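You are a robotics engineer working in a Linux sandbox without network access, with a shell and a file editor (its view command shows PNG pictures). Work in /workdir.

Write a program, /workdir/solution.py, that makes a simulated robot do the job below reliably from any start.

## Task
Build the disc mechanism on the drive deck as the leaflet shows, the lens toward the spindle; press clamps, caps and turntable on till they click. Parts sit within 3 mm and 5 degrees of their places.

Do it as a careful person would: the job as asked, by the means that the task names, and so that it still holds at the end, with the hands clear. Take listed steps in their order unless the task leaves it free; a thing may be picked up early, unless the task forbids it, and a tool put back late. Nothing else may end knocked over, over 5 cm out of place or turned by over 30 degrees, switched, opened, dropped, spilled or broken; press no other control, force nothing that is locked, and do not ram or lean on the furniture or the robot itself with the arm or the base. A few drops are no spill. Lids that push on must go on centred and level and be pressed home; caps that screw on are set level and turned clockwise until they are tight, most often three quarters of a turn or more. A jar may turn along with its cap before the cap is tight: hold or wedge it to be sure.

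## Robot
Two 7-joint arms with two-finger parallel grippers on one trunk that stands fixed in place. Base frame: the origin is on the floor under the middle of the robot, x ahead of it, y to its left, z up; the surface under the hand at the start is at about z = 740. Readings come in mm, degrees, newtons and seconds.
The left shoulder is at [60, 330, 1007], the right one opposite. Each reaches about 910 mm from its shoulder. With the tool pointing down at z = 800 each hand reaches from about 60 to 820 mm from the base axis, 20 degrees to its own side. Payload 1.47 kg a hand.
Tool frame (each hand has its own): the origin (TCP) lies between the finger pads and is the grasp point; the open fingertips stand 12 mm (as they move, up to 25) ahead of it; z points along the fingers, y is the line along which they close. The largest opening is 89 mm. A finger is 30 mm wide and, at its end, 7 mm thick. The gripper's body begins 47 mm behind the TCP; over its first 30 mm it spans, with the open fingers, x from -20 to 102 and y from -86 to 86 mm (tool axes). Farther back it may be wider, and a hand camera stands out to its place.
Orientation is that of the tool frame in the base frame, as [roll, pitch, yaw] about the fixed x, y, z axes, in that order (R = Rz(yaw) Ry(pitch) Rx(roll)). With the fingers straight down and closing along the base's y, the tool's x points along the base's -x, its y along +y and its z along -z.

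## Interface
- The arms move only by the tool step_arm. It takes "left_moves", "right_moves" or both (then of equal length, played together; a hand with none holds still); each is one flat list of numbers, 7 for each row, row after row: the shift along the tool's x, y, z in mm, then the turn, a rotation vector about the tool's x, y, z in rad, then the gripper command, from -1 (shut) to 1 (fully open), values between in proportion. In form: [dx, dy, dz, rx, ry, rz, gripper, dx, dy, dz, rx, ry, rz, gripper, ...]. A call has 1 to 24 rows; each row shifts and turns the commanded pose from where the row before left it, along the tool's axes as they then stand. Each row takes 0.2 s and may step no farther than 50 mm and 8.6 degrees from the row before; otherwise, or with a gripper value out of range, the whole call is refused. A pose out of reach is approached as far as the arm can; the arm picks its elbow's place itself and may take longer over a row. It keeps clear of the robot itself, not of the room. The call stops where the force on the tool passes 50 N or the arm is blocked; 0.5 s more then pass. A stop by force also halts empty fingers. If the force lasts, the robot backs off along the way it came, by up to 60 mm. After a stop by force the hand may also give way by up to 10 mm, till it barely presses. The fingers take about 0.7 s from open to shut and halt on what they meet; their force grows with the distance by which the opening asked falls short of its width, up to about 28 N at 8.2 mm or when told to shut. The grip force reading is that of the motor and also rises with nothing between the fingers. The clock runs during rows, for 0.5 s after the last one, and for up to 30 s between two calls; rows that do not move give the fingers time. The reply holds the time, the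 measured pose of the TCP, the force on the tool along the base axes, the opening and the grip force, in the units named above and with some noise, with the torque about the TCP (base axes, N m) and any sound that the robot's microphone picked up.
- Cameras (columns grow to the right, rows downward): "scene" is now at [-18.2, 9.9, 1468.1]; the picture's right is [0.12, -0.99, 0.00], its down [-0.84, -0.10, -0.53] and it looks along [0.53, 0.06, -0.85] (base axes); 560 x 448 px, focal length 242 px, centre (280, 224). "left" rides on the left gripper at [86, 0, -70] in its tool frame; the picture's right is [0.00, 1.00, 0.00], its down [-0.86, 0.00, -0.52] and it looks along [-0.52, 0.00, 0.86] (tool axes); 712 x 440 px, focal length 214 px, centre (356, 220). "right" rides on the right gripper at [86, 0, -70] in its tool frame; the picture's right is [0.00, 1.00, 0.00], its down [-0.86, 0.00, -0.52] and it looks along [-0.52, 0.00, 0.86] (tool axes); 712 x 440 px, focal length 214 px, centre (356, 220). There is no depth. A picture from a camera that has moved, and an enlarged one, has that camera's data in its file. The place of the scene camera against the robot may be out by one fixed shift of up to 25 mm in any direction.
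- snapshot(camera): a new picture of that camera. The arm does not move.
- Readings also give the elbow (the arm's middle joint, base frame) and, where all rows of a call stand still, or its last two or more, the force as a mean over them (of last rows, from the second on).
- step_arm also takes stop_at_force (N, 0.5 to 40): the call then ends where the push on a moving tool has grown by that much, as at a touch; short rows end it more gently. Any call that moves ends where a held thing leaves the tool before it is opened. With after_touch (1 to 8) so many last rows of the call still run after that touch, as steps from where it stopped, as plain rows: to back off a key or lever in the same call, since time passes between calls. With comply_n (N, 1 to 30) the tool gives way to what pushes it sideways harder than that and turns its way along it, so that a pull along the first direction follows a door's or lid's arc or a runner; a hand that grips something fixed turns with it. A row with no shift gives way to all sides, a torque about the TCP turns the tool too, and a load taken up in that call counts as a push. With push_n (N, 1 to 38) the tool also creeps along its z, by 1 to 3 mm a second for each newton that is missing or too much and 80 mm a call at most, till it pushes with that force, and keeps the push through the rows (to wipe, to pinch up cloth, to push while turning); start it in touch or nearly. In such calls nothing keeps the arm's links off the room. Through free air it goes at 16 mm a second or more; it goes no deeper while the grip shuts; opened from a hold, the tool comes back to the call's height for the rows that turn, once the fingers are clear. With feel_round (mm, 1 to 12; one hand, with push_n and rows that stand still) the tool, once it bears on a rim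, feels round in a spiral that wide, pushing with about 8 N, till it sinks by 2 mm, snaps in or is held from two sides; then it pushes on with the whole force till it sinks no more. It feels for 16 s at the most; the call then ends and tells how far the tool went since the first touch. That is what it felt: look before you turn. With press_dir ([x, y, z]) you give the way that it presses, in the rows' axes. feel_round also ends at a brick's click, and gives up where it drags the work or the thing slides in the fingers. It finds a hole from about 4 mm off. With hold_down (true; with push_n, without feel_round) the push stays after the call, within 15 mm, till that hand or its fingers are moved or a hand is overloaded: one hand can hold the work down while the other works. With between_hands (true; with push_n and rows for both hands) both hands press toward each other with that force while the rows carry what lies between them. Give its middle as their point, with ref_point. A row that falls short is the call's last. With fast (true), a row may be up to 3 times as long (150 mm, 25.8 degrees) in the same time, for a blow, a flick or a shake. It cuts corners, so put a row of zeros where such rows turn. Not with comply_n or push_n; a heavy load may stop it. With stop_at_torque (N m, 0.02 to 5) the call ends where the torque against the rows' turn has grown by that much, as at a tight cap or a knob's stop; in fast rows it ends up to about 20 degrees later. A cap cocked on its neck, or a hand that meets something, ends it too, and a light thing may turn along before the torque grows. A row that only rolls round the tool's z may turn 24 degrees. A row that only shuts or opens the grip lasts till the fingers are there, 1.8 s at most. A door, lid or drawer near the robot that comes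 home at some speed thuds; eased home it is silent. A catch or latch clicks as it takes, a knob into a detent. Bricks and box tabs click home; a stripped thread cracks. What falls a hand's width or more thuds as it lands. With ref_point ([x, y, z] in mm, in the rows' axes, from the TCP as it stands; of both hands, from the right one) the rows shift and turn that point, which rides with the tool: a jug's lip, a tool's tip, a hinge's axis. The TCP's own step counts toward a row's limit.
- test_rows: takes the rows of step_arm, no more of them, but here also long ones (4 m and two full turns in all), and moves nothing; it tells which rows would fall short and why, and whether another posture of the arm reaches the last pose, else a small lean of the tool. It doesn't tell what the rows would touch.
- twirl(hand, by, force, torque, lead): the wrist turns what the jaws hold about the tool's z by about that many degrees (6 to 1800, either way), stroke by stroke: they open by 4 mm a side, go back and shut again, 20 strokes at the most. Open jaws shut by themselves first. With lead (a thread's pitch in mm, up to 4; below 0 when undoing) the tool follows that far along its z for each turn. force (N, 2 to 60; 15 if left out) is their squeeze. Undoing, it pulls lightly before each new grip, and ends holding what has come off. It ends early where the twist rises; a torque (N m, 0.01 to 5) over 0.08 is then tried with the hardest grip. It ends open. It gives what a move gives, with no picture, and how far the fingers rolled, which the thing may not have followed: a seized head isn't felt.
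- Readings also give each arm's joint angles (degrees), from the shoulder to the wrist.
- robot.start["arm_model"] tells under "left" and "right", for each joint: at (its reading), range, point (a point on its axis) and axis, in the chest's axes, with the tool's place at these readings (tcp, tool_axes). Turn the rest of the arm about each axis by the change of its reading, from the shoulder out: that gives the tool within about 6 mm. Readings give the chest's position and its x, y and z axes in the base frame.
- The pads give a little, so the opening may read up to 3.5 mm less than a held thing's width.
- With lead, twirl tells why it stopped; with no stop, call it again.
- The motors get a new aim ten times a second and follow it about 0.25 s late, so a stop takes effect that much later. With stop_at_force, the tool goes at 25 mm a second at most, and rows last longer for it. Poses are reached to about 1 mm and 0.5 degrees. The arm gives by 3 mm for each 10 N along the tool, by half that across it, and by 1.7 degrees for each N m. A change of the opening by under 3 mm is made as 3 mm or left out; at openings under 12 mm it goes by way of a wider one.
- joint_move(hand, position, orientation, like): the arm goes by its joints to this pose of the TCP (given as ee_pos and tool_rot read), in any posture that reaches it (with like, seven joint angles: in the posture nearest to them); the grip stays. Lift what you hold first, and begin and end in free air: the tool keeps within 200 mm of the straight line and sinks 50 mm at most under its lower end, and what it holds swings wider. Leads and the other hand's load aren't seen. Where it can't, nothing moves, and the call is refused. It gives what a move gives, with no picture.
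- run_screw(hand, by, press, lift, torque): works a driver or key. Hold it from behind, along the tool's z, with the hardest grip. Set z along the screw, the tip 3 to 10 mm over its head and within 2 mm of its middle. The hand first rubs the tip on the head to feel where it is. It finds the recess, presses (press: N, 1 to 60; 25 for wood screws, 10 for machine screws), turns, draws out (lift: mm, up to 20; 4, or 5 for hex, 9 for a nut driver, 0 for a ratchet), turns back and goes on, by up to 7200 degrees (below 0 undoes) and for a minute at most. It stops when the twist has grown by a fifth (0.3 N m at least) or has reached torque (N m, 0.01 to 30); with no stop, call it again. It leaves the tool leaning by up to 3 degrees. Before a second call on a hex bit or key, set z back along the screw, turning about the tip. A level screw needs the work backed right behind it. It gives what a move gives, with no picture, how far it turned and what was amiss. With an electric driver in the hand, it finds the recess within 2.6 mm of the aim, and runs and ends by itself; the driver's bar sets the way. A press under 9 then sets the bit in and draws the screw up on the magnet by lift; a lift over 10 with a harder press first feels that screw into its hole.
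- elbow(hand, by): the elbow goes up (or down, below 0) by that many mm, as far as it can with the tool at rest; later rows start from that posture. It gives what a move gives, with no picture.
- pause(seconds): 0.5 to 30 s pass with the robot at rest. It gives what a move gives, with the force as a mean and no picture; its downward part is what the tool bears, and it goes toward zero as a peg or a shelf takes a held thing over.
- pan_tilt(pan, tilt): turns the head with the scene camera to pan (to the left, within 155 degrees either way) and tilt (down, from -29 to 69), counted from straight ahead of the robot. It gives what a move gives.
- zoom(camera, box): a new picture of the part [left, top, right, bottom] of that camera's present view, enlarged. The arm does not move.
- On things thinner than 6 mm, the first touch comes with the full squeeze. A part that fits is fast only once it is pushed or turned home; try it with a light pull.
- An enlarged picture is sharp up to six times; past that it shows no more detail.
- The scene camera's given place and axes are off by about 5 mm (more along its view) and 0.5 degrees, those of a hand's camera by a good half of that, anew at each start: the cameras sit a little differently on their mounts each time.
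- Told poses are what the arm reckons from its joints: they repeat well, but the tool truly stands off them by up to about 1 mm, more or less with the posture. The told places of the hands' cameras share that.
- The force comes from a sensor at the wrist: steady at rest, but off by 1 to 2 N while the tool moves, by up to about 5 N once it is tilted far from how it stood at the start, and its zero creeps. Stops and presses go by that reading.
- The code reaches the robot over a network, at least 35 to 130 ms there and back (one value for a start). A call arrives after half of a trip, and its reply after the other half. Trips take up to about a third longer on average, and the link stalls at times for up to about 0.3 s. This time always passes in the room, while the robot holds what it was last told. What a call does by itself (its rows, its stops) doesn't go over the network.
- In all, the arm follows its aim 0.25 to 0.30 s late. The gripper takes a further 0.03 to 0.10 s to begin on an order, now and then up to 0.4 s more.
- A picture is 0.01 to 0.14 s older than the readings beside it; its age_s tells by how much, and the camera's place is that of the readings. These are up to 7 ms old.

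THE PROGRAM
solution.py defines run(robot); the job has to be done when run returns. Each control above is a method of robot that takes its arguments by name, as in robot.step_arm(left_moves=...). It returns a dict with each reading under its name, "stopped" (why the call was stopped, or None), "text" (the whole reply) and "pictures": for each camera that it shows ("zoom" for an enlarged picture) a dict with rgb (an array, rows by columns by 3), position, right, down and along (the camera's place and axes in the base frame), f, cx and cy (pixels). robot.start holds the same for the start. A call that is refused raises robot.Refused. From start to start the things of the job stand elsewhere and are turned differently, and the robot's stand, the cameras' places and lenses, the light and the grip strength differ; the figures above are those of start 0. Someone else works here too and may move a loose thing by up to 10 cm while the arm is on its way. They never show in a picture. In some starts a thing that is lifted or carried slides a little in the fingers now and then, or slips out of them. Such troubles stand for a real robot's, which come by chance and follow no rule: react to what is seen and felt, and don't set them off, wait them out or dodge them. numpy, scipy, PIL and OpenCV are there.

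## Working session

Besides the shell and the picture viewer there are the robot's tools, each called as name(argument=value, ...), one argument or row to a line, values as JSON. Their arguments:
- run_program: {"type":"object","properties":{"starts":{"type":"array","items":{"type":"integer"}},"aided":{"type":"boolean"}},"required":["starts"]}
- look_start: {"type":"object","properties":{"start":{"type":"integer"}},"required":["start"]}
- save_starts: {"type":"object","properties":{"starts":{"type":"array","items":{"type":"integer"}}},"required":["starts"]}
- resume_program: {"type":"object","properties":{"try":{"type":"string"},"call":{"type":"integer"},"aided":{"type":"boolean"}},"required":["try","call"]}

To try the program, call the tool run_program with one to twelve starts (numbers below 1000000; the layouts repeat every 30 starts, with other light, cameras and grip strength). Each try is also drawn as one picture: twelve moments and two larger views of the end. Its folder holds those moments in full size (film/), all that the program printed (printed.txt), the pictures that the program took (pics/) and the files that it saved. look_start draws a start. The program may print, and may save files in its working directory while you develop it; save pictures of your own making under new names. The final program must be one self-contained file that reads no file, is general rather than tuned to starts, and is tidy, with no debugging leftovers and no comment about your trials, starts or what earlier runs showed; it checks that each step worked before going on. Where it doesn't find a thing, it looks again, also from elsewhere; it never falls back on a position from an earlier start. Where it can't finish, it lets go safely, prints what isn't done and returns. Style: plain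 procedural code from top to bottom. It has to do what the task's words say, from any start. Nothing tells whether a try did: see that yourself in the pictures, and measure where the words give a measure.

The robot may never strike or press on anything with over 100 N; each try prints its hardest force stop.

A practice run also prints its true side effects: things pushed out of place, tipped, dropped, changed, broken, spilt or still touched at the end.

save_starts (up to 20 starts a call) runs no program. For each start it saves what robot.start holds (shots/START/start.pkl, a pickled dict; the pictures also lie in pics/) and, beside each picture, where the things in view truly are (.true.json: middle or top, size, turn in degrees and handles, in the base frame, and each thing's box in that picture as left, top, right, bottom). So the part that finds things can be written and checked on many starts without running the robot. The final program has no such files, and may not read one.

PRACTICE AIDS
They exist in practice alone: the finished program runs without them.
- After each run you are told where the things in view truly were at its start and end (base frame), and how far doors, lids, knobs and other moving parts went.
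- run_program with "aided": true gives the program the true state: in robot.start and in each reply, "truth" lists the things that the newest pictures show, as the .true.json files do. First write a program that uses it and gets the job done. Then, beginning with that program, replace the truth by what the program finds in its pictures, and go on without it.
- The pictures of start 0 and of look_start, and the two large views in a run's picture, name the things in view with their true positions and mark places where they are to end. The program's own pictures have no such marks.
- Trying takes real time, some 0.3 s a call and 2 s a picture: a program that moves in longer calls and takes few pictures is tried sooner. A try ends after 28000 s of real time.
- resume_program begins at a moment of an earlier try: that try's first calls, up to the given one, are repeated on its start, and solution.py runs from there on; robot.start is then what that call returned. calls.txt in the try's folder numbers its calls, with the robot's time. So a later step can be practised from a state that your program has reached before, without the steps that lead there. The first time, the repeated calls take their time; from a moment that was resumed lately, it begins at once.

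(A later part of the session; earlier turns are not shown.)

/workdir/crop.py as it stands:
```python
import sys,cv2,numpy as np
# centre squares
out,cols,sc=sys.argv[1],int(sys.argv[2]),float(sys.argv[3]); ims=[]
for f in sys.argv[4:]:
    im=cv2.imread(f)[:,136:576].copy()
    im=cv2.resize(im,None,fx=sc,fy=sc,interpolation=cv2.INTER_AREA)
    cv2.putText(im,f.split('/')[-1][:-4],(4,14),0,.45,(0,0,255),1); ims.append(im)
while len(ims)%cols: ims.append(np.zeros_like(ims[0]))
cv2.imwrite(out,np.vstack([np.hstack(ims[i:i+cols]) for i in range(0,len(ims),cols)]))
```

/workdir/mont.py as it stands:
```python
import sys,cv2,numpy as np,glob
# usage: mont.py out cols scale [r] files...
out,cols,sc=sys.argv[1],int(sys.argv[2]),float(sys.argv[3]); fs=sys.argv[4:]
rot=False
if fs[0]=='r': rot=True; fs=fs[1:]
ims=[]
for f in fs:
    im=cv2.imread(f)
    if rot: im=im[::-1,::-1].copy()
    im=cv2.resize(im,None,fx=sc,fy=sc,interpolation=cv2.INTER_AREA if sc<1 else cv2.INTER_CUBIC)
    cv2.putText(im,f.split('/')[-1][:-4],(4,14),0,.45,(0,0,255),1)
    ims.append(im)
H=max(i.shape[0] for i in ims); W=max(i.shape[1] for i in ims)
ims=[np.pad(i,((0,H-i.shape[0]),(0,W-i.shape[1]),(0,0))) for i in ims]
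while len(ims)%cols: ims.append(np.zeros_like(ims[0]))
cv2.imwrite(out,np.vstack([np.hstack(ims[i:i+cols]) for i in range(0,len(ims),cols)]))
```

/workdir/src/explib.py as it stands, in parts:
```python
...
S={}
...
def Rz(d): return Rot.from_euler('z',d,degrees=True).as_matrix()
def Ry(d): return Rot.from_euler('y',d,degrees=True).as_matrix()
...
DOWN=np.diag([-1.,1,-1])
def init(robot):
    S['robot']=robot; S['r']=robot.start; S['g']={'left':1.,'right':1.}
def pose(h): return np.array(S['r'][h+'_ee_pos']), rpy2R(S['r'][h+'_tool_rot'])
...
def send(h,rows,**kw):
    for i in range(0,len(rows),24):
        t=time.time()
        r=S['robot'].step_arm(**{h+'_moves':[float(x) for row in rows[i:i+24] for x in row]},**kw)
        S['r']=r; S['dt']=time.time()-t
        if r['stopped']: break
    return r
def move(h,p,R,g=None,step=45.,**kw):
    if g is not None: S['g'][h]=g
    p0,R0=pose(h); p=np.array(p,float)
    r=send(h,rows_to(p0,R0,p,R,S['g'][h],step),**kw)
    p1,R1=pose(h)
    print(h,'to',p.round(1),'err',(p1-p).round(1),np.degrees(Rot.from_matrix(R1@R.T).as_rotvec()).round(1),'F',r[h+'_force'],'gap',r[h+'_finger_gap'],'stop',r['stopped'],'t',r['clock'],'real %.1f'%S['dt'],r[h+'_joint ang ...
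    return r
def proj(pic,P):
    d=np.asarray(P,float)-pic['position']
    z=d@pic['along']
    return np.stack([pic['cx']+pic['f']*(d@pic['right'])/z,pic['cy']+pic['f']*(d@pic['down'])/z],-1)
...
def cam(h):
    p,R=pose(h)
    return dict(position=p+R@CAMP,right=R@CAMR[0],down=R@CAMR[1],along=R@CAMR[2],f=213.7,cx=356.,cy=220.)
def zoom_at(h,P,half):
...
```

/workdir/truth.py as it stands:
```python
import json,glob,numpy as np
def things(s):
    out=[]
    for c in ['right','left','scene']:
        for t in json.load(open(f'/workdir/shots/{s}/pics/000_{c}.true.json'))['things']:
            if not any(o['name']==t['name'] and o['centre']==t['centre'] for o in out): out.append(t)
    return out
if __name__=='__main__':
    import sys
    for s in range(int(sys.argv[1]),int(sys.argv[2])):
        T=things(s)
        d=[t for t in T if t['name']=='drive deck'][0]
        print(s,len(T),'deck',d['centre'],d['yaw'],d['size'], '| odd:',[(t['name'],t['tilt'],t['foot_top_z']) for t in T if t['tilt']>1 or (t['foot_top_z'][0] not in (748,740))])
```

View /workdir/v/a.png

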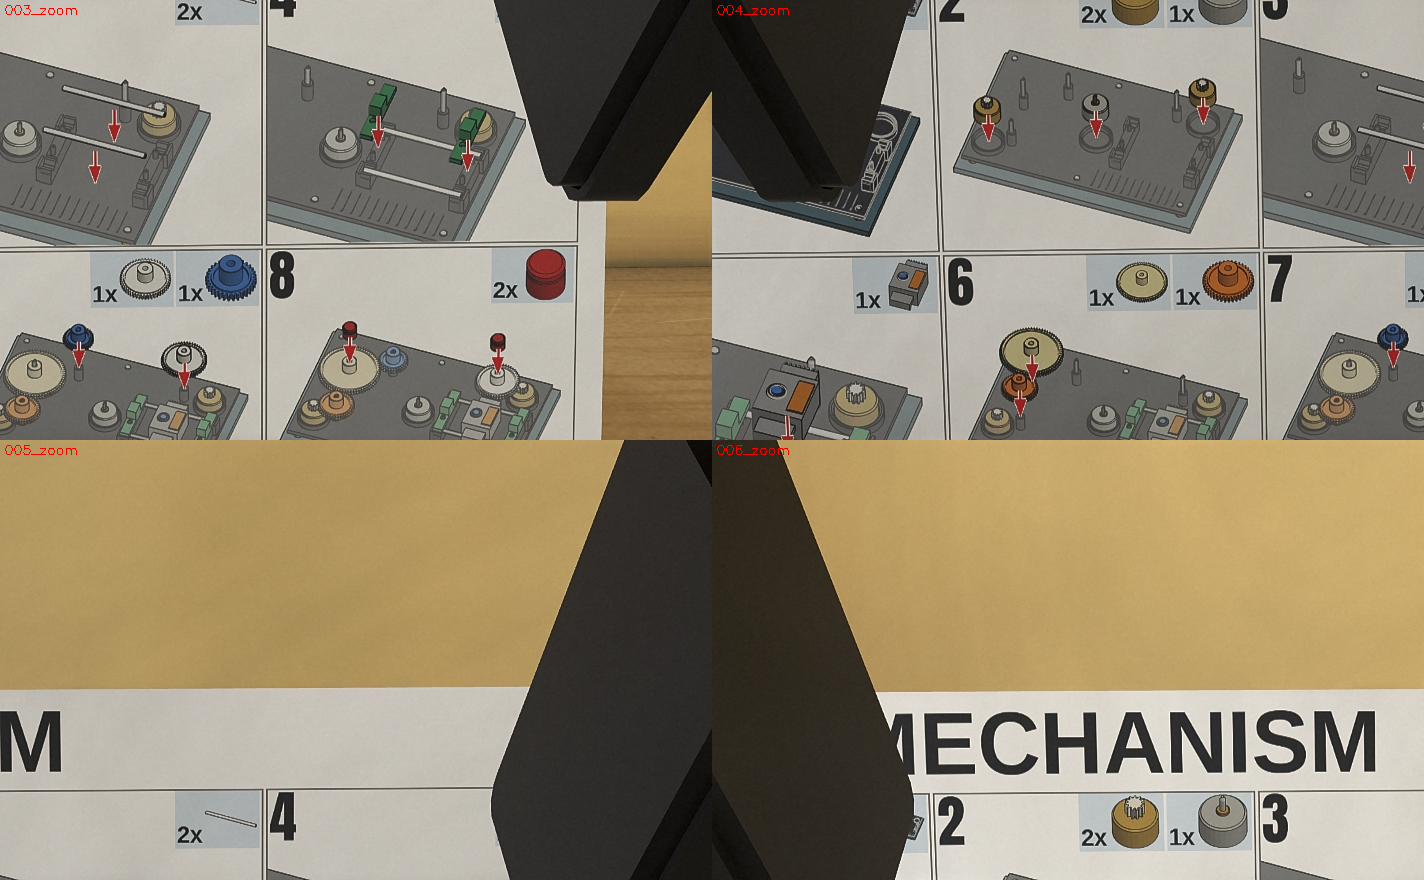

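View /workdir/v/b.png

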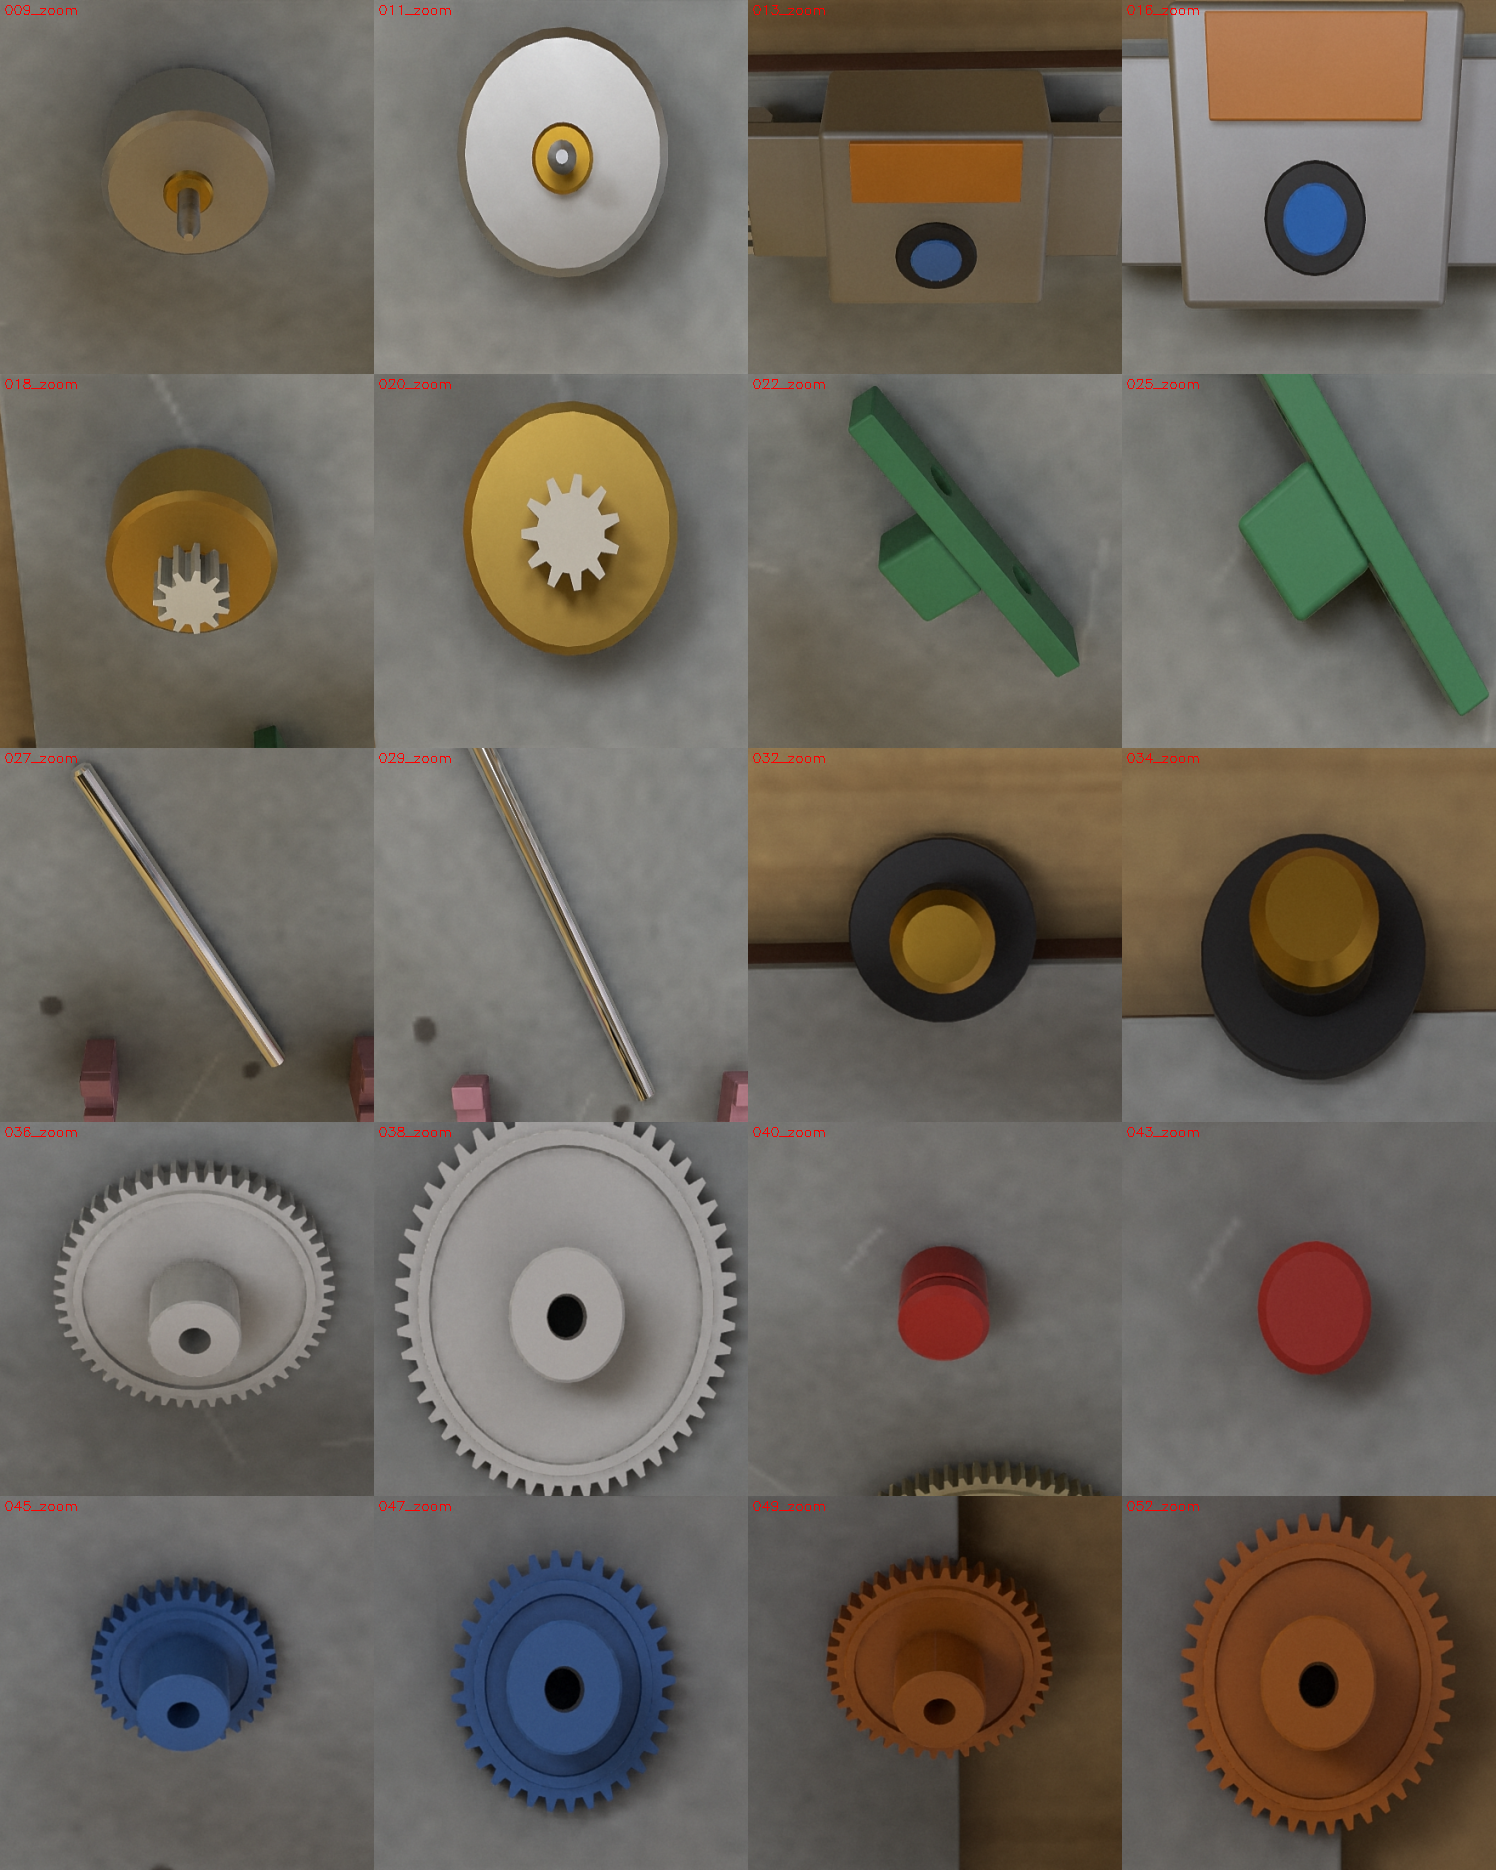

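```bash
cd /workdir
cat src/explib.py | sed "s/    print('zoom real.*//" > solution.py; cat >> solution.py <<'EOF'
def run(robot):
    init(robot)
    out=[]
    D=np.array([452.,-7,748]); RD=Rz(-176)
    def keep(tag,pic): out.append(dict(tag=tag,pic=pic,p=pose('right')[0],R=pose('right')[1],gap=S['r']['right_finger_gap']))
    move('left',[300,520,1000],DOWN)
    for yaw in (20,-40,-100,-160,-220,-280):
        if yaw==20: move('right',[452,-7,860],Rz(yaw)@DOWN)
        else: move('right',[452,-7,860],Rz(yaw)@DOWN)
        S['r']=robot.pause(seconds=.5)
        keep('full',robot.snapshot(camera='right')['pictures']['right'])
        for P in ([95,-5,30],[85,45,30],[30,-5,30],[0,-10,25],[-80,-45,35],[-70,15,35],[95,-55,20],[0,58,20],[0,-58,20],[-98,55,20]):
            W=D+RD@np.array(P,float)
            u,v=proj(cam('right'),W)
            if 0<u<712 and 0<v<400: keep('deck',zoom_at('right',W,28))
    for yaw in (-220,-160,-100,-40,0):
        move('right',[452,-7,860],Rz(yaw)@DOWN)
    # fingers
    move('right',[400,150,860],DOWN)
    for g in (1,.5,0,-.4,-.7,-.9,-1):
        S['g']['right']=g
        r=send('right',[[0,0,0,0,0,0,g]])
        S['r']=robot.pause(seconds=.5)
        print('g',g,S['r']['right_finger_gap'],S['r']['right_finger_force'])
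        keep('fing',robot.zoom(camera='right',box=[176,200,536,422])['pictures']['zoom'])
        move('right',[400,150,780],DOWN)
        r=move('right',[400,150,745],DOWN,stop_at_force=3,step=5)
        S['r']=robot.pause(seconds=.5)
        print('touch',S['r']['right_ee_pos'],S['r']['right_force'],r['text'].split('\n')[0])
        move('right',[400,150,860],DOWN)
    pickle.dump(out,open('views.pkl','wb'))
    # side views of the right hand by the left camera
    move('right',[420,20,900],DOWN,g=-.7)
    move('left',[420,150,930],Rz(-90)@Ry(-50)@DOWN)
    o2=[]
    for yaw,g in ((0,-.7),(-45,-.7),(-90,-.7),(-90,1),(-90,-1)):
        move('right',[420,20,900],Rz(yaw)@DOWN,g=g)
        S['r']=robot.pause(seconds=1)
        o2.append(dict(pic=zoom_at('left',[420,20,930],90),p=pose('right')[0],R=pose('right')[1],gap=S['r']['right_finger_gap']))
    o2.append(dict(pic=robot.snapshot(camera='left')['pictures']['left'],p=pose('right')[0],R=pose('right')[1],gap=S['r']['right_finger_gap']))
    pickle.dump(o2,open('side.pkl','wb'))
EOF
```

```text
(no output)
```

run_program(
  starts=[0],
)

```text
start 0: the program ran to its end; ended at 113 s after 152 calls; force stops 0; side effects: none; picture: runs/006_start0/film.png
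truly, at the start (base frame, mm): drive deck middle [452.0, -7.0, 777.0], turned -176.0 degrees; silver spindle motor middle [332.0, -168.0, 760.0], turned 139.0 degrees; gold gear motor middle [425.0, -299.0, 759.0], turned -1.0 degrees; gold gear motor middle [495.0, -317.0, 759.0], turned -176.0 degrees; large cream gear middle [499.0, 245.0, 755.0], turned -89.0 degrees; white gear middle [354.0, 262.0, 755.0], turned -66.0 degrees; orange gear middle [502.0, 432.0, 755.0], turned 30.0 degrees; small blue gear middle [508.0, 321.0, 755.0], turned -22.0 degrees; steel guide rail middle [461.0, -164.0, 750.0], turned 29.0 degrees; steel guide rail middle [595.0, -158.0, 750.0], turned -55.0 degrees; laser pickup middle [320.0, -266.0, 757.0], turned -180.0 degrees; red gear cap middle [420.0, 493.0, 746.0], turned 26.0 degrees; red gear cap middle [436.0, 237.0, 754.0], turned 11.0 degrees; green rail clamp middle [514.0, -233.0, 752.0], turned 129.0 degrees; green rail clamp middle [491.0, -281.0, 752.0], turned 117.0 degrees; black turntable middle [290.0, 327.0, 752.0], turned 64.0 degrees
truly, at the end (base frame, mm): drive deck middle [452.0, -7.0, 777.0], turned -176.0 degrees; silver spindle motor middle [332.0, -168.0, 760.0], turned 139.0 degrees; gold gear motor middle [425.0, -299.0, 759.0], turned -1.0 degrees; gold gear motor middle [495.0, -317.0, 759.0], turned -176.0 degrees; large cream gear middle [499.0, 245.0, 755.0], turned -89.0 degrees; white gear middle [354.0, 262.0, 755.0], turned -66.0 degrees; orange gear middle [502.0, 432.0, 755.0], turned 30.0 degrees; small blue gear middle [508.0, 321.0, 755.0], turned -22.0 degrees; steel guide rail middle [461.0, -164.0, 750.0], turned 29.0 degrees; steel guide rail middle [595.0, -158.0, 750.0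], turned -55.0 degrees; laser pickup middle [320.0, -266.0, 757.0], turned -180.0 degrees; green rail clamp middle [514.0, -233.0, 752.0], turned 129.0 degrees; green rail clamp middle [491.0, -281.0, 752.0], turned 117.0 degrees; black turntable middle [290.0, 327.0, 752.0], turned 64.0 degrees; pale grey work mat middle [462.0, 55.0, 750.0], turned -89.0 degrees; mechanism leaflet middle [757.0, 112.0, 873.0], turned -89.0 degrees
1] F [-0.3, -0.5, 0.0] gap 4.1 stop None t 81.6 real 0.9 [58.3, 36.2, -4.1, 98.5, 3.0, 45.6, -127.0]
right to [400. 150. 745.] err [ 0.3  0.4 27.2] [ 0.2 -0.  -0.1] F [-0.4, -0.2, 0.0] gap 4.1 stop stopped in row 4 (right hand): the force on the tool changed by as much as was asked; the commanded pose now lies on the row's line, as far along as the tool got t 83.0 real 1.7 [57.8, 36.9, -3.6, 98.9, 3.2, 44.2, -127.2]
touch [400.2, 150.3, 772.2] [-0.4, -0.2, 0.1] clock: 83.0
right to [400. 150. 860.] err [-0.1 -1.5 -0.6] [-0.1  0.1 -0.1] F [-0.2, 0.0, -0.6] gap 4.1 stop None t 85.1 real 1.2 [56.9, 28.6, -2.8, 96.3, 1.7, 55.2, -126.4]
g -1 0.0 22.7
right to [400. 150. 780.] err [-0.2 -0.4 -0.7] [ 0.   0.1 -0.1] F [0.0, -0.1, -0.1] gap 0.0 stop None t 88.9 real 0.7 [57.6, 36.1, -3.4, 98.9, 2.9, 45.2, -127.0]
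right to [400. 150. 745.] err [ 0.2 -0.2 26.8] [ 0.   0.1 -0.1] F [-0.1, -0.2, 0.0] gap 0.0 stop stopped in row 4 (right hand): the force on the tool changed by as much as was asked; the commanded pose now lies on the row's line, as far along as the tool got t 90.3 real 1.9 [57.3, 36.9, -3.0, 98.8, 2.6, 44.4, -126.9]
touch [400.2, 149.9, 771.8] [0.0, -0.3, 0.1] clock: 90.3
right to [400. 150. 860.] err [-0.8 -1.  -0.3] [ 0.   0.1 -0.1] F [-0.3, -0.8, -0.8] gap 0.0 stop None t 92.5 real 0.9 [56.5, 28.5, -2.1, 96.4, 1.3, 55.1, -126.1]
right to [420.  20. 900.] err [0.4 0.9 0.8] [-0.2 -0.2  0.3] F [-0.7, -0.5, -0.3] gap 12.9 stop None t 94.0 real 0.8 [48.1, 10.4, -3.9, 115.6, 0.5, 54.0, -136.4]
left to [420. 150. 930.] err [-0.3 -0.3 -0.2] [-0.   0.2 -0. ] F [-0.3, -0.3, 0.1] gap 88.8 stop None t 97.5 real 1.7 [-23.9, -11.5, 26.3, 144.0, 64.1, 65.6, 52.9]
right to [420.  20. 900.] err [0.  0.2 0.9] [ 0.2 -0.2  0.3] F [-0.4, -0.3, -0.2] gap 12.9 stop None t 98.3 real 0.4 [48.0, 10.1, -3.9, 116.0, 0.9, 53.7, -136.7]
right to [420.  20. 900.] err [ 0.  -0.2 -0.7] [ 0.1  0.1 -0.4] F [-0.4, -0.4, -0.2] gap 12.9 stop None t 101.8 real 0.9 [50.2, 10.4, -6.4, 115.9, 1.6, 53.8, -91.6]
right to [420.  20. 900.] err [ 0.5 -0.6 -0.3] [-0.2  0.2 -0.2] F [-0.1, 0.5, -0.2] gap 12.9 stop None t 105.3 real 1.0 [57.1, 10.7, -13.6, 115.5, 3.0, 54.3, -47.8]
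right to [420.  20. 900.] err [-0.3  0.6  0. ] [-0.2  0.  -0.1] F [0.2, -0.2, -0.2] gap 88.4 stop None t 108.4 real 0.7 [57.2, 10.7, -13.5, 115.7, 2.9, 54.1, -47.7]
right to [420.  20. 900.] err [ 0.1 -0.8  0. ] [0.3 0.  0.3] F [-0.1, -0.6, -0.1] gap 0.0 stop None t 111.5 real 0.7 [56.9, 10.3, -13.5, 116.2, 3.2, 53.7, -48.5]
```

```bash
cd /workdir; grep -E "^(g |touch)" runs/006_start0/printed.txt; head -8 runs/006_start0/printed.txt | cut -c1-170; python3 - <<'EOF'
import pickle,cv2,numpy as np
o=pickle.load(open('runs/006_start0/side.pkl','rb'))
v=pickle.load(open('runs/006_start0/views.pkl','rb'))
f=[x for x in v if x['tag']=='fing']
ims=[(255*(x['pic']['rgb']/255.)**.6).astype('u1') for x in o[:4]+[o[5]]+[f[0],f[3],f[6]]]
ims=[cv2.resize(i,(712,440)) for i in ims]
cv2.imwrite('v/a.png',np.vstack([np.hstack(ims[i:i+2]) for i in range(0,8,2)])[...,::-1])
print(len(v))
EOF
```

```text
g 1 88.8 0.0
touch [399.4, 150.1, 759.6] [-0.1, -0.1, 0.1] clock: 46.0
g 0.5 67.0 0.1
touch [400.0, 150.1, 767.1] [-0.2, -0.4, 0.7] clock: 54.3
g 0 44.8 0.2
touch [400.3, 150.0, 771.2] [-0.1, -0.7, 0.7] clock: 61.2
g -0.4 26.6 0.0
touch [399.7, 149.7, 772.6] [-0.2, -0.1, 0.0] clock: 68.2
g -0.7 12.9 0.1
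touch [400.1, 150.6, 772.7] [-0.2, 0.0, 0.1] clock: 75.2
g -0.9 4.1 0.1
touch [400.2, 150.3, 772.2] [-0.4, -0.2, 0.1] clock: 83.0
g -1 0.0 22.7
touch [400.2, 149.9, 771.8] [0.0, -0.3, 0.1] clock: 90.3
left to [ 300.  520. 1000.] err [-0.7  0.8 -0.6] [-0.1  0.  -0. ] F [0.1, -0.2, 0.2] gap 88.8 stop None t 2.0 real 0.9 [-69.7, -37.8, 24.9, 141.4, 15.6, 74.3, 126.1]
right to [452.  -7. 860.] err [-0.2  0.  -0.2] [-0.1  0.2 -0.1] F [-0.2, -0.1, 0.4] gap 88.8 stop None t 3.9 real 0.9 [47.6, 15.0, -8.6, 116.9, 3.0, 48.6, -162.6]
right to [452.  -7. 860.] err [ 0.1 -0.1  0.5] [ 0.1  0.2 -0.1] F [0.0, -0.3, 0.1] gap 88.8 stop None t 8.3 real 1.0 [55.5, 15.3, -16.9, 117.0, 6.1, 48.6, -104.8]
right to [452.  -7. 860.] err [ 0.2 -0.2 -1. ] [ 0.1  0.1 -0.1] F [-0.1, -0.1, 0.1] gap 88.8 stop None t 12.6 real 1.0 [60.6, 15.9, -22.3, 117.0, 8.2, 48.5, -46.3]
right to [452.  -7. 860.] err [-0.2 -0.1 -0.1] [ 0.1 -0.2 -0.2] F [-0.4, -0.1, 0.0] gap 88.8 stop None t 16.9 real 1.1 [69.3, 16.9, -31.4, 117.1, 11.6, 48.8, 11.4]
right to [452.  -7. 860.] err [ 0.1 -0.6  0.1] [ 0.  -0.1  0.1] F [-0.1, -0.1, 0.0] gap 88.8 stop None t 21.3 real 1.0 [78.1, 19.0, -41.1, 116.9, 16.2, 49.6, 67.9]
right to [452.  -7. 860.] err [ 0.6 -0.6 -0.2] [-0.2  0.  -0.1] F [-0.3, -0.2, 0.0] gap 88.8 stop None t 25.6 real 1.1 [87.5, 23.0, -51.8, 116.1, 22.9, 51.7, 123.4]
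right to [452.  -7. 860.] err [-0.4  0.2  0.2] [-0.1 -0.1  0.1] F [0.0, -0.3, 0.2] gap 88.8 stop None t 30.0 real 1.1 [78.4, 19.1, -41.4, 116.7, 16.3, 49.8, 67.9]
73
```

View /workdir/v/a.png

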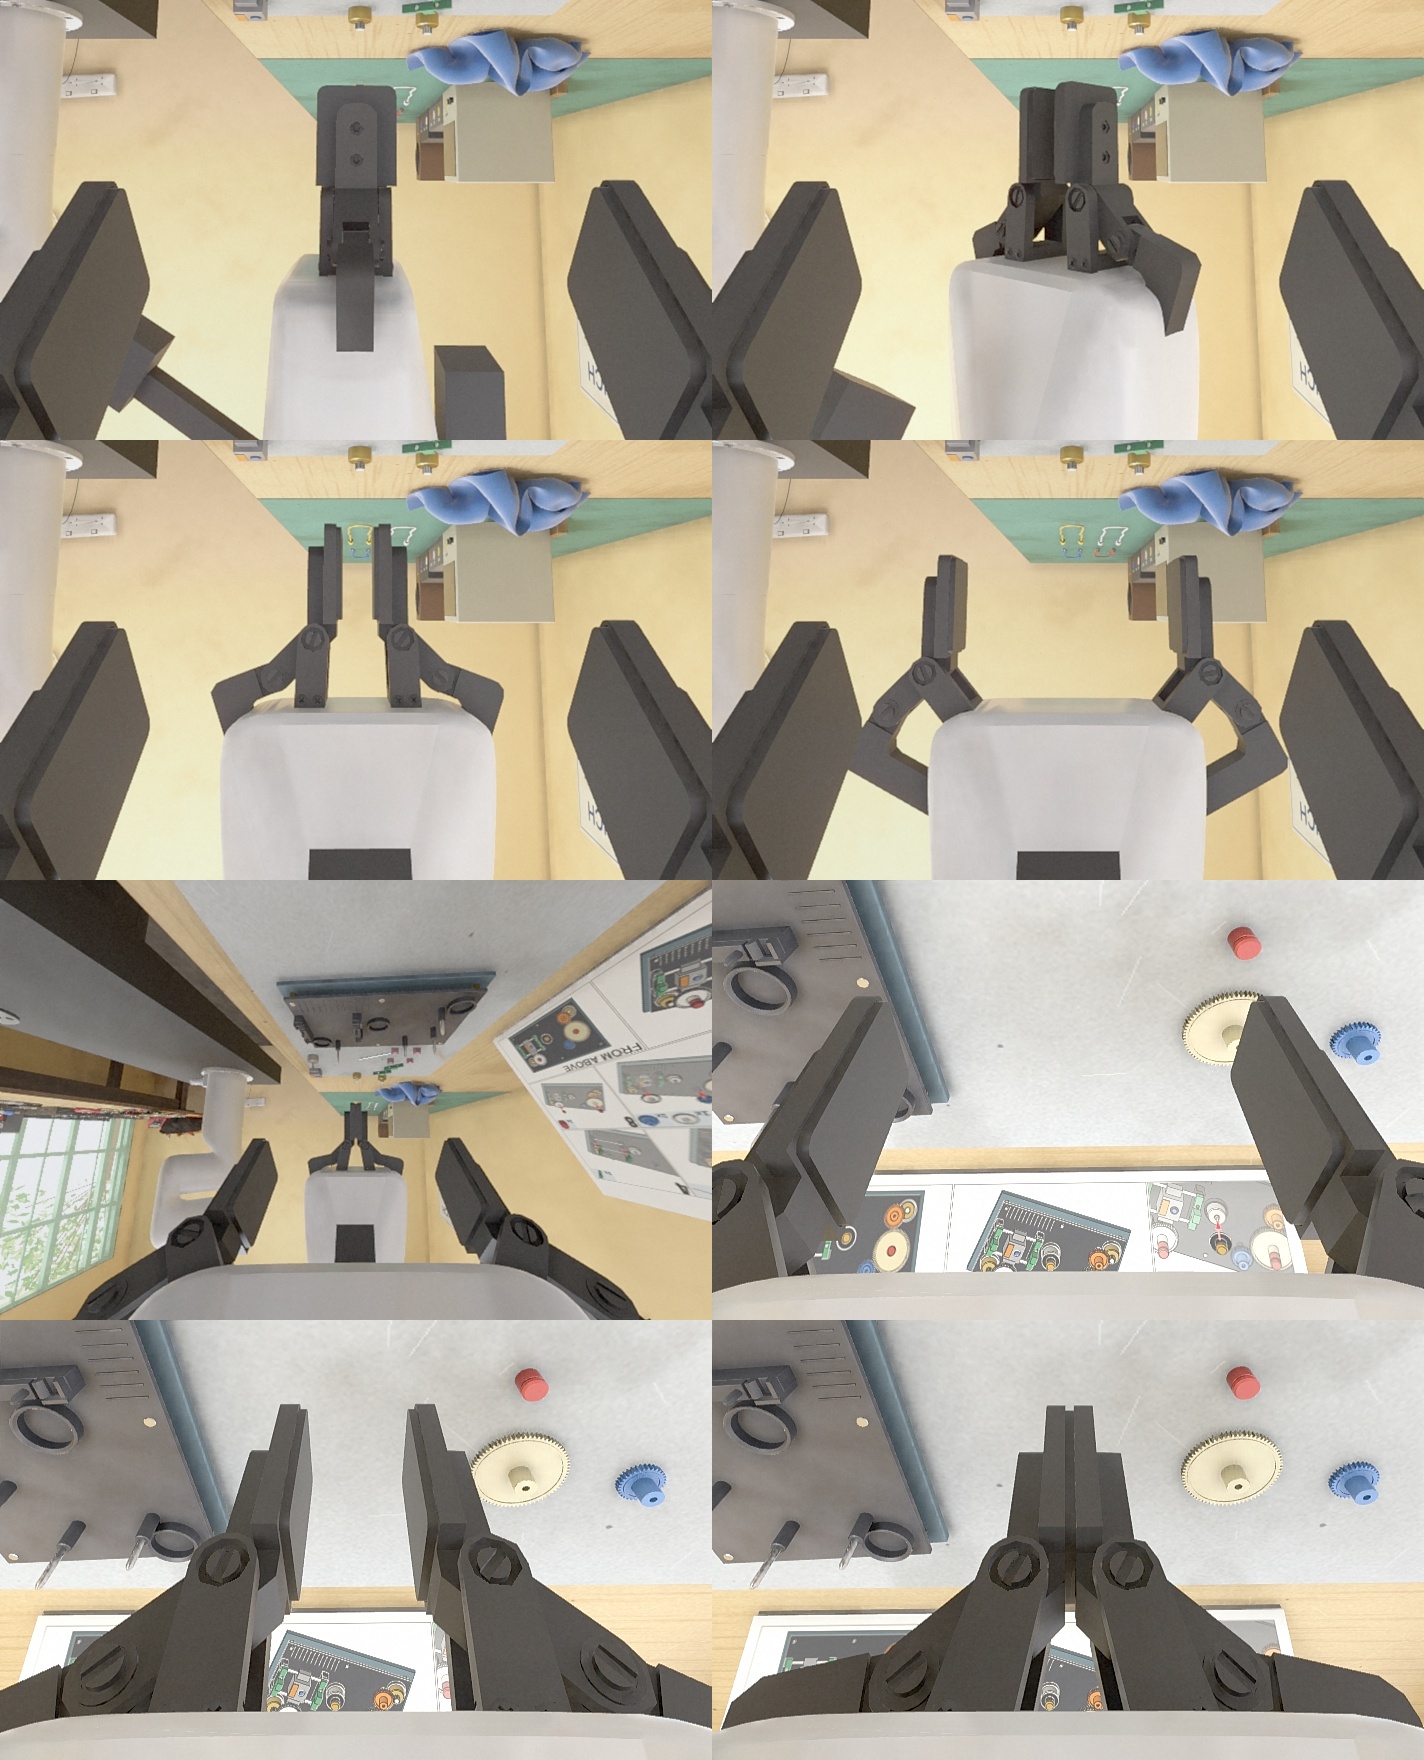

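```bash
cd /workdir
cat > t_bundle.py <<'EOF'
import pickle,cv2,numpy as np,sys
sys.path.insert(0,'src')
from explib import *
from scipy.optimize import least_squares
V=[v for v in pickle.load(open('runs/006_start0/views.pkl','rb')) if v['tag']!='fing']
for v in V[:3]+V[20:22]+V[-2:]:
    p=v['pic']; M=np.array([p['right'],p['down'],p['along']])
    print((v['R'].T@(p['position']-v['p'])).round(2),(M@v['R']).round(4).ravel(),p['f'],p['cx'],p['cy'])
D=np.array([452.,-7,748]); RD=Rz(-176)
pts=np.array([[97,-55,21],[0,-57,21],[0,57,21],[-98,56,21]],float)
obs=[]
for i,v in enumerate(V):
    p=v['pic']; g=p['rgb'].astype('f4').mean(2)
    for k,P in enumerate(pts):
        W=D+RD@P; u,w=proj(p,W); d=(W-p['position'])@p['along']; s=p['f']/d
        if d<10 or v['tag']=='full' or not(30<u<682 and 30<w<410): continue
        n,lab,st,cen=cv2.connectedComponentsWithStats((g>np.median(g[int(w)-25:int(w)+25,int(u)-25:int(u)+25].min(0))*1.0+45).astype('u1'))
        for j in range(1,n):
            if np.hypot(*(cen[j]+.5-[u,w]))<9*s and 6*s*s<st[j,4]<30*s*s and st[j,0]>0 and st[j,1]>0: obs.append((i,k,cen[j]+.5))
print(len(obs),np.bincount([o[1] for o in obs]))
def corr(p,x):
    M=np.array([p['right'],p['down'],p['along']]); M2=Rot.from_rotvec(x[3:6]).as_matrix()@M
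    return dict(p,position=p['position']+M.T@x[:3],right=M2[0],down=M2[1],along=M2[2])
def res(x):
    P=x[6:].reshape(-1,3)
    r=[(proj(corr(V[i]['pic'],x),D+RD@P[k])-uv)*((D+RD@P[k]-V[i]['pic']['position'])@V[i]['pic']['along'])/V[i]['pic']['f'] for i,k,uv in obs]
    return np.r_[np.ravel(r),x[:3]*.01]
s=least_squares(res,np.r_[np.zeros(6),pts.ravel()],loss='soft_l1',f_scale=.2)
print(s.x[:3].round(2),np.degrees(s.x[3:6]).round(2)); print(s.x[6:].reshape(-1,3).round(2)); print(np.median(np.abs(s.fun)),np.abs(s.fun).round(2)[::3])
W=[dict(v,pic=corr(v['pic'],s.x)) for v in V]
pickle.dump(W,open('v/deckviews.pkl','wb'))
EOF
python3 t_bundle.py
```

```text
[ 86.28   0.24 -68.65] [-7.000e-04  1.000e+00 -1.400e-03 -8.556e-01 -1.300e-03 -5.178e-01
 -5.177e-01  8.000e-04  8.555e-01] 213.7 356.0 220.0
[ 86.28   0.24 -68.65] [-7.000e-04  1.000e+00 -1.400e-03 -8.556e-01 -1.300e-03 -5.178e-01
 -5.177e-01  8.000e-04  8.555e-01] 1007.6 113.2 863.6
[ 86.28   0.24 -68.65] [-6.000e-04  1.000e+00 -1.400e-03 -8.556e-01 -1.300e-03 -5.177e-01
 -5.177e-01  8.000e-04  8.555e-01] 989.7 511.2 889.3
[ 8.609e+01  8.000e-02 -6.915e+01] [-1.200e-03  1.000e+00 -1.200e-03 -8.567e-01 -1.700e-03 -5.158e-01
 -5.158e-01  4.000e-04  8.567e-01] 1270.6 31.9 570.8
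[ 8.609e+01  8.000e-02 -6.915e+01] [-1.200e-03  1.000e+00 -1.200e-03 -8.567e-01 -1.700e-03 -5.157e-01
 -5.158e-01  4.000e-04  8.567e-01] 1278.5 209.4 -219.8
[ 86.17   0.   -69.15] [ 2.000e-04  9.999e-01 -7.000e-04 -8.546e-01 -1.000e-04 -5.192e-01
 -5.191e-01  7.000e-04  8.547e-01] 1288.0 271.6 -18.1
[ 86.15  -0.1  -69.15] [ 2.000e-04  9.999e-01 -7.000e-04 -8.546e-01 -1.000e-04 -5.191e-01
 -5.191e-01  7.000e-04  8.547e-01] 1270.6 1173.6 481.6
30 [9 7 6 8]
[  0.12 100.92  -7.39] [-1.74 -0.37 13.89]
[[  4.67  -1.17 232.58]
 [  0.29  -1.92 232.98]
 [ -0.73   2.64 233.13]
 [ -4.67   1.83 232.56]]
0.019640430127466503 [0.01 0.   0.01 0.02 0.04 0.04 0.01 0.02 0.   0.04 0.   0.05 0.   0.
 0.05 0.02 0.01 0.02 0.02 0.03 0.  ]
```

```bash
cd /workdir; sed -i "s/((D+RD@P\[k\]-V/((D+RD@pts[k]-V/; s/^for v in V\[:3\].*/for v in []:/" t_bundle.py; python3 t_bundle.py
```

```text
30 [9 7 6 8]
[ -6.16 -19.99  -0.37] [ 0.07 -1.7   2.86]
[[ 124.63  -64.43  -25.26]
 [   3.81  -71.72  -25.76]
 [  -4.67   71.91  -25.95]
 [-125.75   64.82  -25.88]]
0.06579019457591431 [1.19 0.21 0.07 0.2  0.06 0.   0.04 0.04 0.05 0.04 0.04 0.02 0.16 0.06
 0.01 0.06 0.   0.07 0.02 0.57 0.06]
```

```bash
cd /workdir; cat > devutil.py <<'EOF'
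import json,glob,cv2,numpy as np
def loadpic(f):
    d=json.load(open(f[:-4]+'.json'))
    d={k:(np.array(v) if isinstance(v,list) else v) for k,v in d.items()}
    d['rgb']=cv2.imread(f)[...,::-1].copy(); return d
EOF
python3 - <<'EOF'
s=open('/workdir/t_bundle.py').read()
s=s.replace("for v in []:","from devutil import *\nV+=[dict(tag='deck',pic=loadpic(f'runs/004_start0/pics/{n:03d}_zoom.png')) for n in (3,5,11,12,13,17,18)]+[dict(tag='deck',pic=loadpic('runs/003_start0/pics/003_zoom.png'))]\nfor v in []:")
s=s.replace("x[:3]*.01","x[:3]*.05").replace("int(w)-25:int(w)+25,int(u)-25:int(u)+25","int(w)-29:int(w)+29,int(u)-29:int(u)+29")
open('/workdir/t_bundle.py','w').write(s)
EOF
python3 t_bundle.py
```

```text
40 [12 10  7 11]
[0.17 0.34 3.84] [0.15 0.09 0.01]
[[ 97.35 -57.6   19.94]
 [ -0.33 -57.94  19.32]
 [ -0.37  58.1   19.1 ]
 [-98.24  58.1   19.25]]
0.11791372853378417 [1.24 0.31 0.11 0.27 0.01 0.17 0.06 0.16 0.15 0.05 0.12 2.07 2.87 0.06
 0.11 0.03 0.13 0.06 0.18 0.06 0.59 0.02 0.24 0.03 0.1  0.05 0.02 0.02]
```

```bash
cd /workdir; cat > t_ortho.py <<'EOF'
import pickle,cv2,numpy as np,sys
sys.path.insert(0,'src')
from explib import *
V=pickle.load(open('v/deckviews.pkl','rb'))
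D=np.array([452.,-7,748]); RD=Rz(-176)
def plane(pic,o,a,b,ra,rb,s,grid=5):
    A,B=np.meshgrid(np.arange(ra[0],ra[1],1/s)+.5/s,np.arange(rb[1],rb[0],-1/s)-.5/s)
    P=np.array(o)+A[...,None]*np.array(a)+B[...,None]*np.array(b)
    uv=proj(pic,D+P@RD.T)-.5
    im=cv2.remap(pic['rgb'],uv[...,0].astype('f4'),uv[...,1].astype('f4'),cv2.INTER_LINEAR)
    im=np.clip((im.astype('f4')-10)*2.4,0,255).astype('u1')
    for x in range(int(np.ceil(ra[0]/grid))*grid,int(ra[1]),grid):
        for y in range(int(np.ceil(rb[0]/grid))*grid,int(rb[1]),grid):
            cv2.circle(im,(int((x-ra[0])*s),int((rb[1]-y)*s)),1,(255,0,0),-1)
        if x%(2*grid)==0: cv2.putText(im,str(x),(int((x-ra[0])*s)-8,im.shape[0]-3),0,.4,(255,255,0),1)
    for y in range(int(np.ceil(rb[0]/grid))*grid,int(rb[1]),grid):
        if y%(2*grid)==0: cv2.putText(im,str(y),(0,int((rb[1]-y)*s)+4),0,.4,(255,255,0),1)
    return im
if __name__=='__main__':
    for i,v in enumerate(V):
        p=v['pic']; C=RD.T@(p['position']-D)
        ray=RD.T@(p['along']+p['right']*(356-p['cx'])/p['f']+p['down']*(220-p['cy'])/p['f'])
        hit=C+ray*(25-C[2])/ray[2]
        if v['tag']=='full': print('\nC',C.round(),end=' ')
        print(i,hit[:2].round().astype(int),end=' ')
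EOF
python3 t_ortho.py
```

```text
C [ 81.  23. 178.] 0 [-8 -2] 1 [93 -6] 2 [83 44] 3 [27 -6] 4 [  0 -10] 5 [-90 -48] 6 [-78  14] 7 [ 92 -51] 8 [ 2 56] 9 [  2 -54] 10 [-90  53] 
C [ 60. -58. 179.] 11 [-7  6] 12 [94 -3] 13 [84 47] 14 [28 -3] 15 [  0 -10] 16 [-87 -42] 17 [-77  20] 18 [ 92 -54] 19 [ 2 54] 20 [  2 -56] 21 [-90  51] 
C [-21. -81. 177.] 22 [2 8] 23 [97 -3] 24 [87 47] 25 [31 -3] 26 [  0 -10] 27 [-81 -42] 28 [-71  21] 29 [ 89 -55] 30 [ 0 51] 31 [  0 -58] 32 [-92  49] 
C [-81. -23. 178.] 33 [8 2] 34 [99 -5] 35 [88 45] 36 [33 -5] 37 [  1 -10] 38 [-77 -46] 39 [-67  16] 40 [ 88 -53] 41 [-2 54] 42 [ -2 -56] 43 [-94  51] 
C [-60.  58. 178.] 44 [ 6 -7] 45 [98 -8] 46 [87 42] 47 [32 -8] 48 [  0 -11] 49 [-79 -52] 50 [-69  11] 51 [ 88 -51] 52 [-2 56] 53 [ -2 -54] 54 [-94  53] 
C [ 20.  82. 178.] 55 [-3 -8] 56 [94 -8] 57 [84 42] 58 [29 -8] 59 [ -1 -11] 60 [-86 -53] 61 [-75  10] 62 [ 90 -50] 63 [ 0 57] 64 [  0 -53] 65 [-93  54] 66 [-42 -18] 67 [-168   18] 68 [69 -2] 69 [-1  0] 70 [-73  -2] 71 [72 -7] 72 [ 0 -5] 73 [23 -4] 
```

```bash
cd /workdir; cat > t2.py <<'EOF'
from t_ortho import *
X,Y=[1,0,0],[0,1,0]
a=plane(V[1]['pic'],[0,0,32],X,Y,(75,115),(-40,40),8)
b=plane(V[34]['pic'],[0,0,32],X,Y,(75,115),(-40,40),8)
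c=plane(V[3]['pic'],[0,0,32],X,Y,(10,50),(-40,40),8)
d=plane(V[25]['pic'],[0,0,32],X,Y,(10,50),(-40,40),8)
e=plane(V[33]['pic'],[0,0,18],X,Y,(-120,120),(-80,80),2.666,10)[:426,:640]
f=plane(V[0]['pic'],[0,0,18],X,Y,(-120,120),(-80,80),2.666,10)[:426,:640]
cv2.imwrite('v/a.png',np.vstack([np.hstack([a,b,c,d]),np.hstack([e,f])])[...,::-1])
EOF
python3 t2.py
```

```text
(no output)
```

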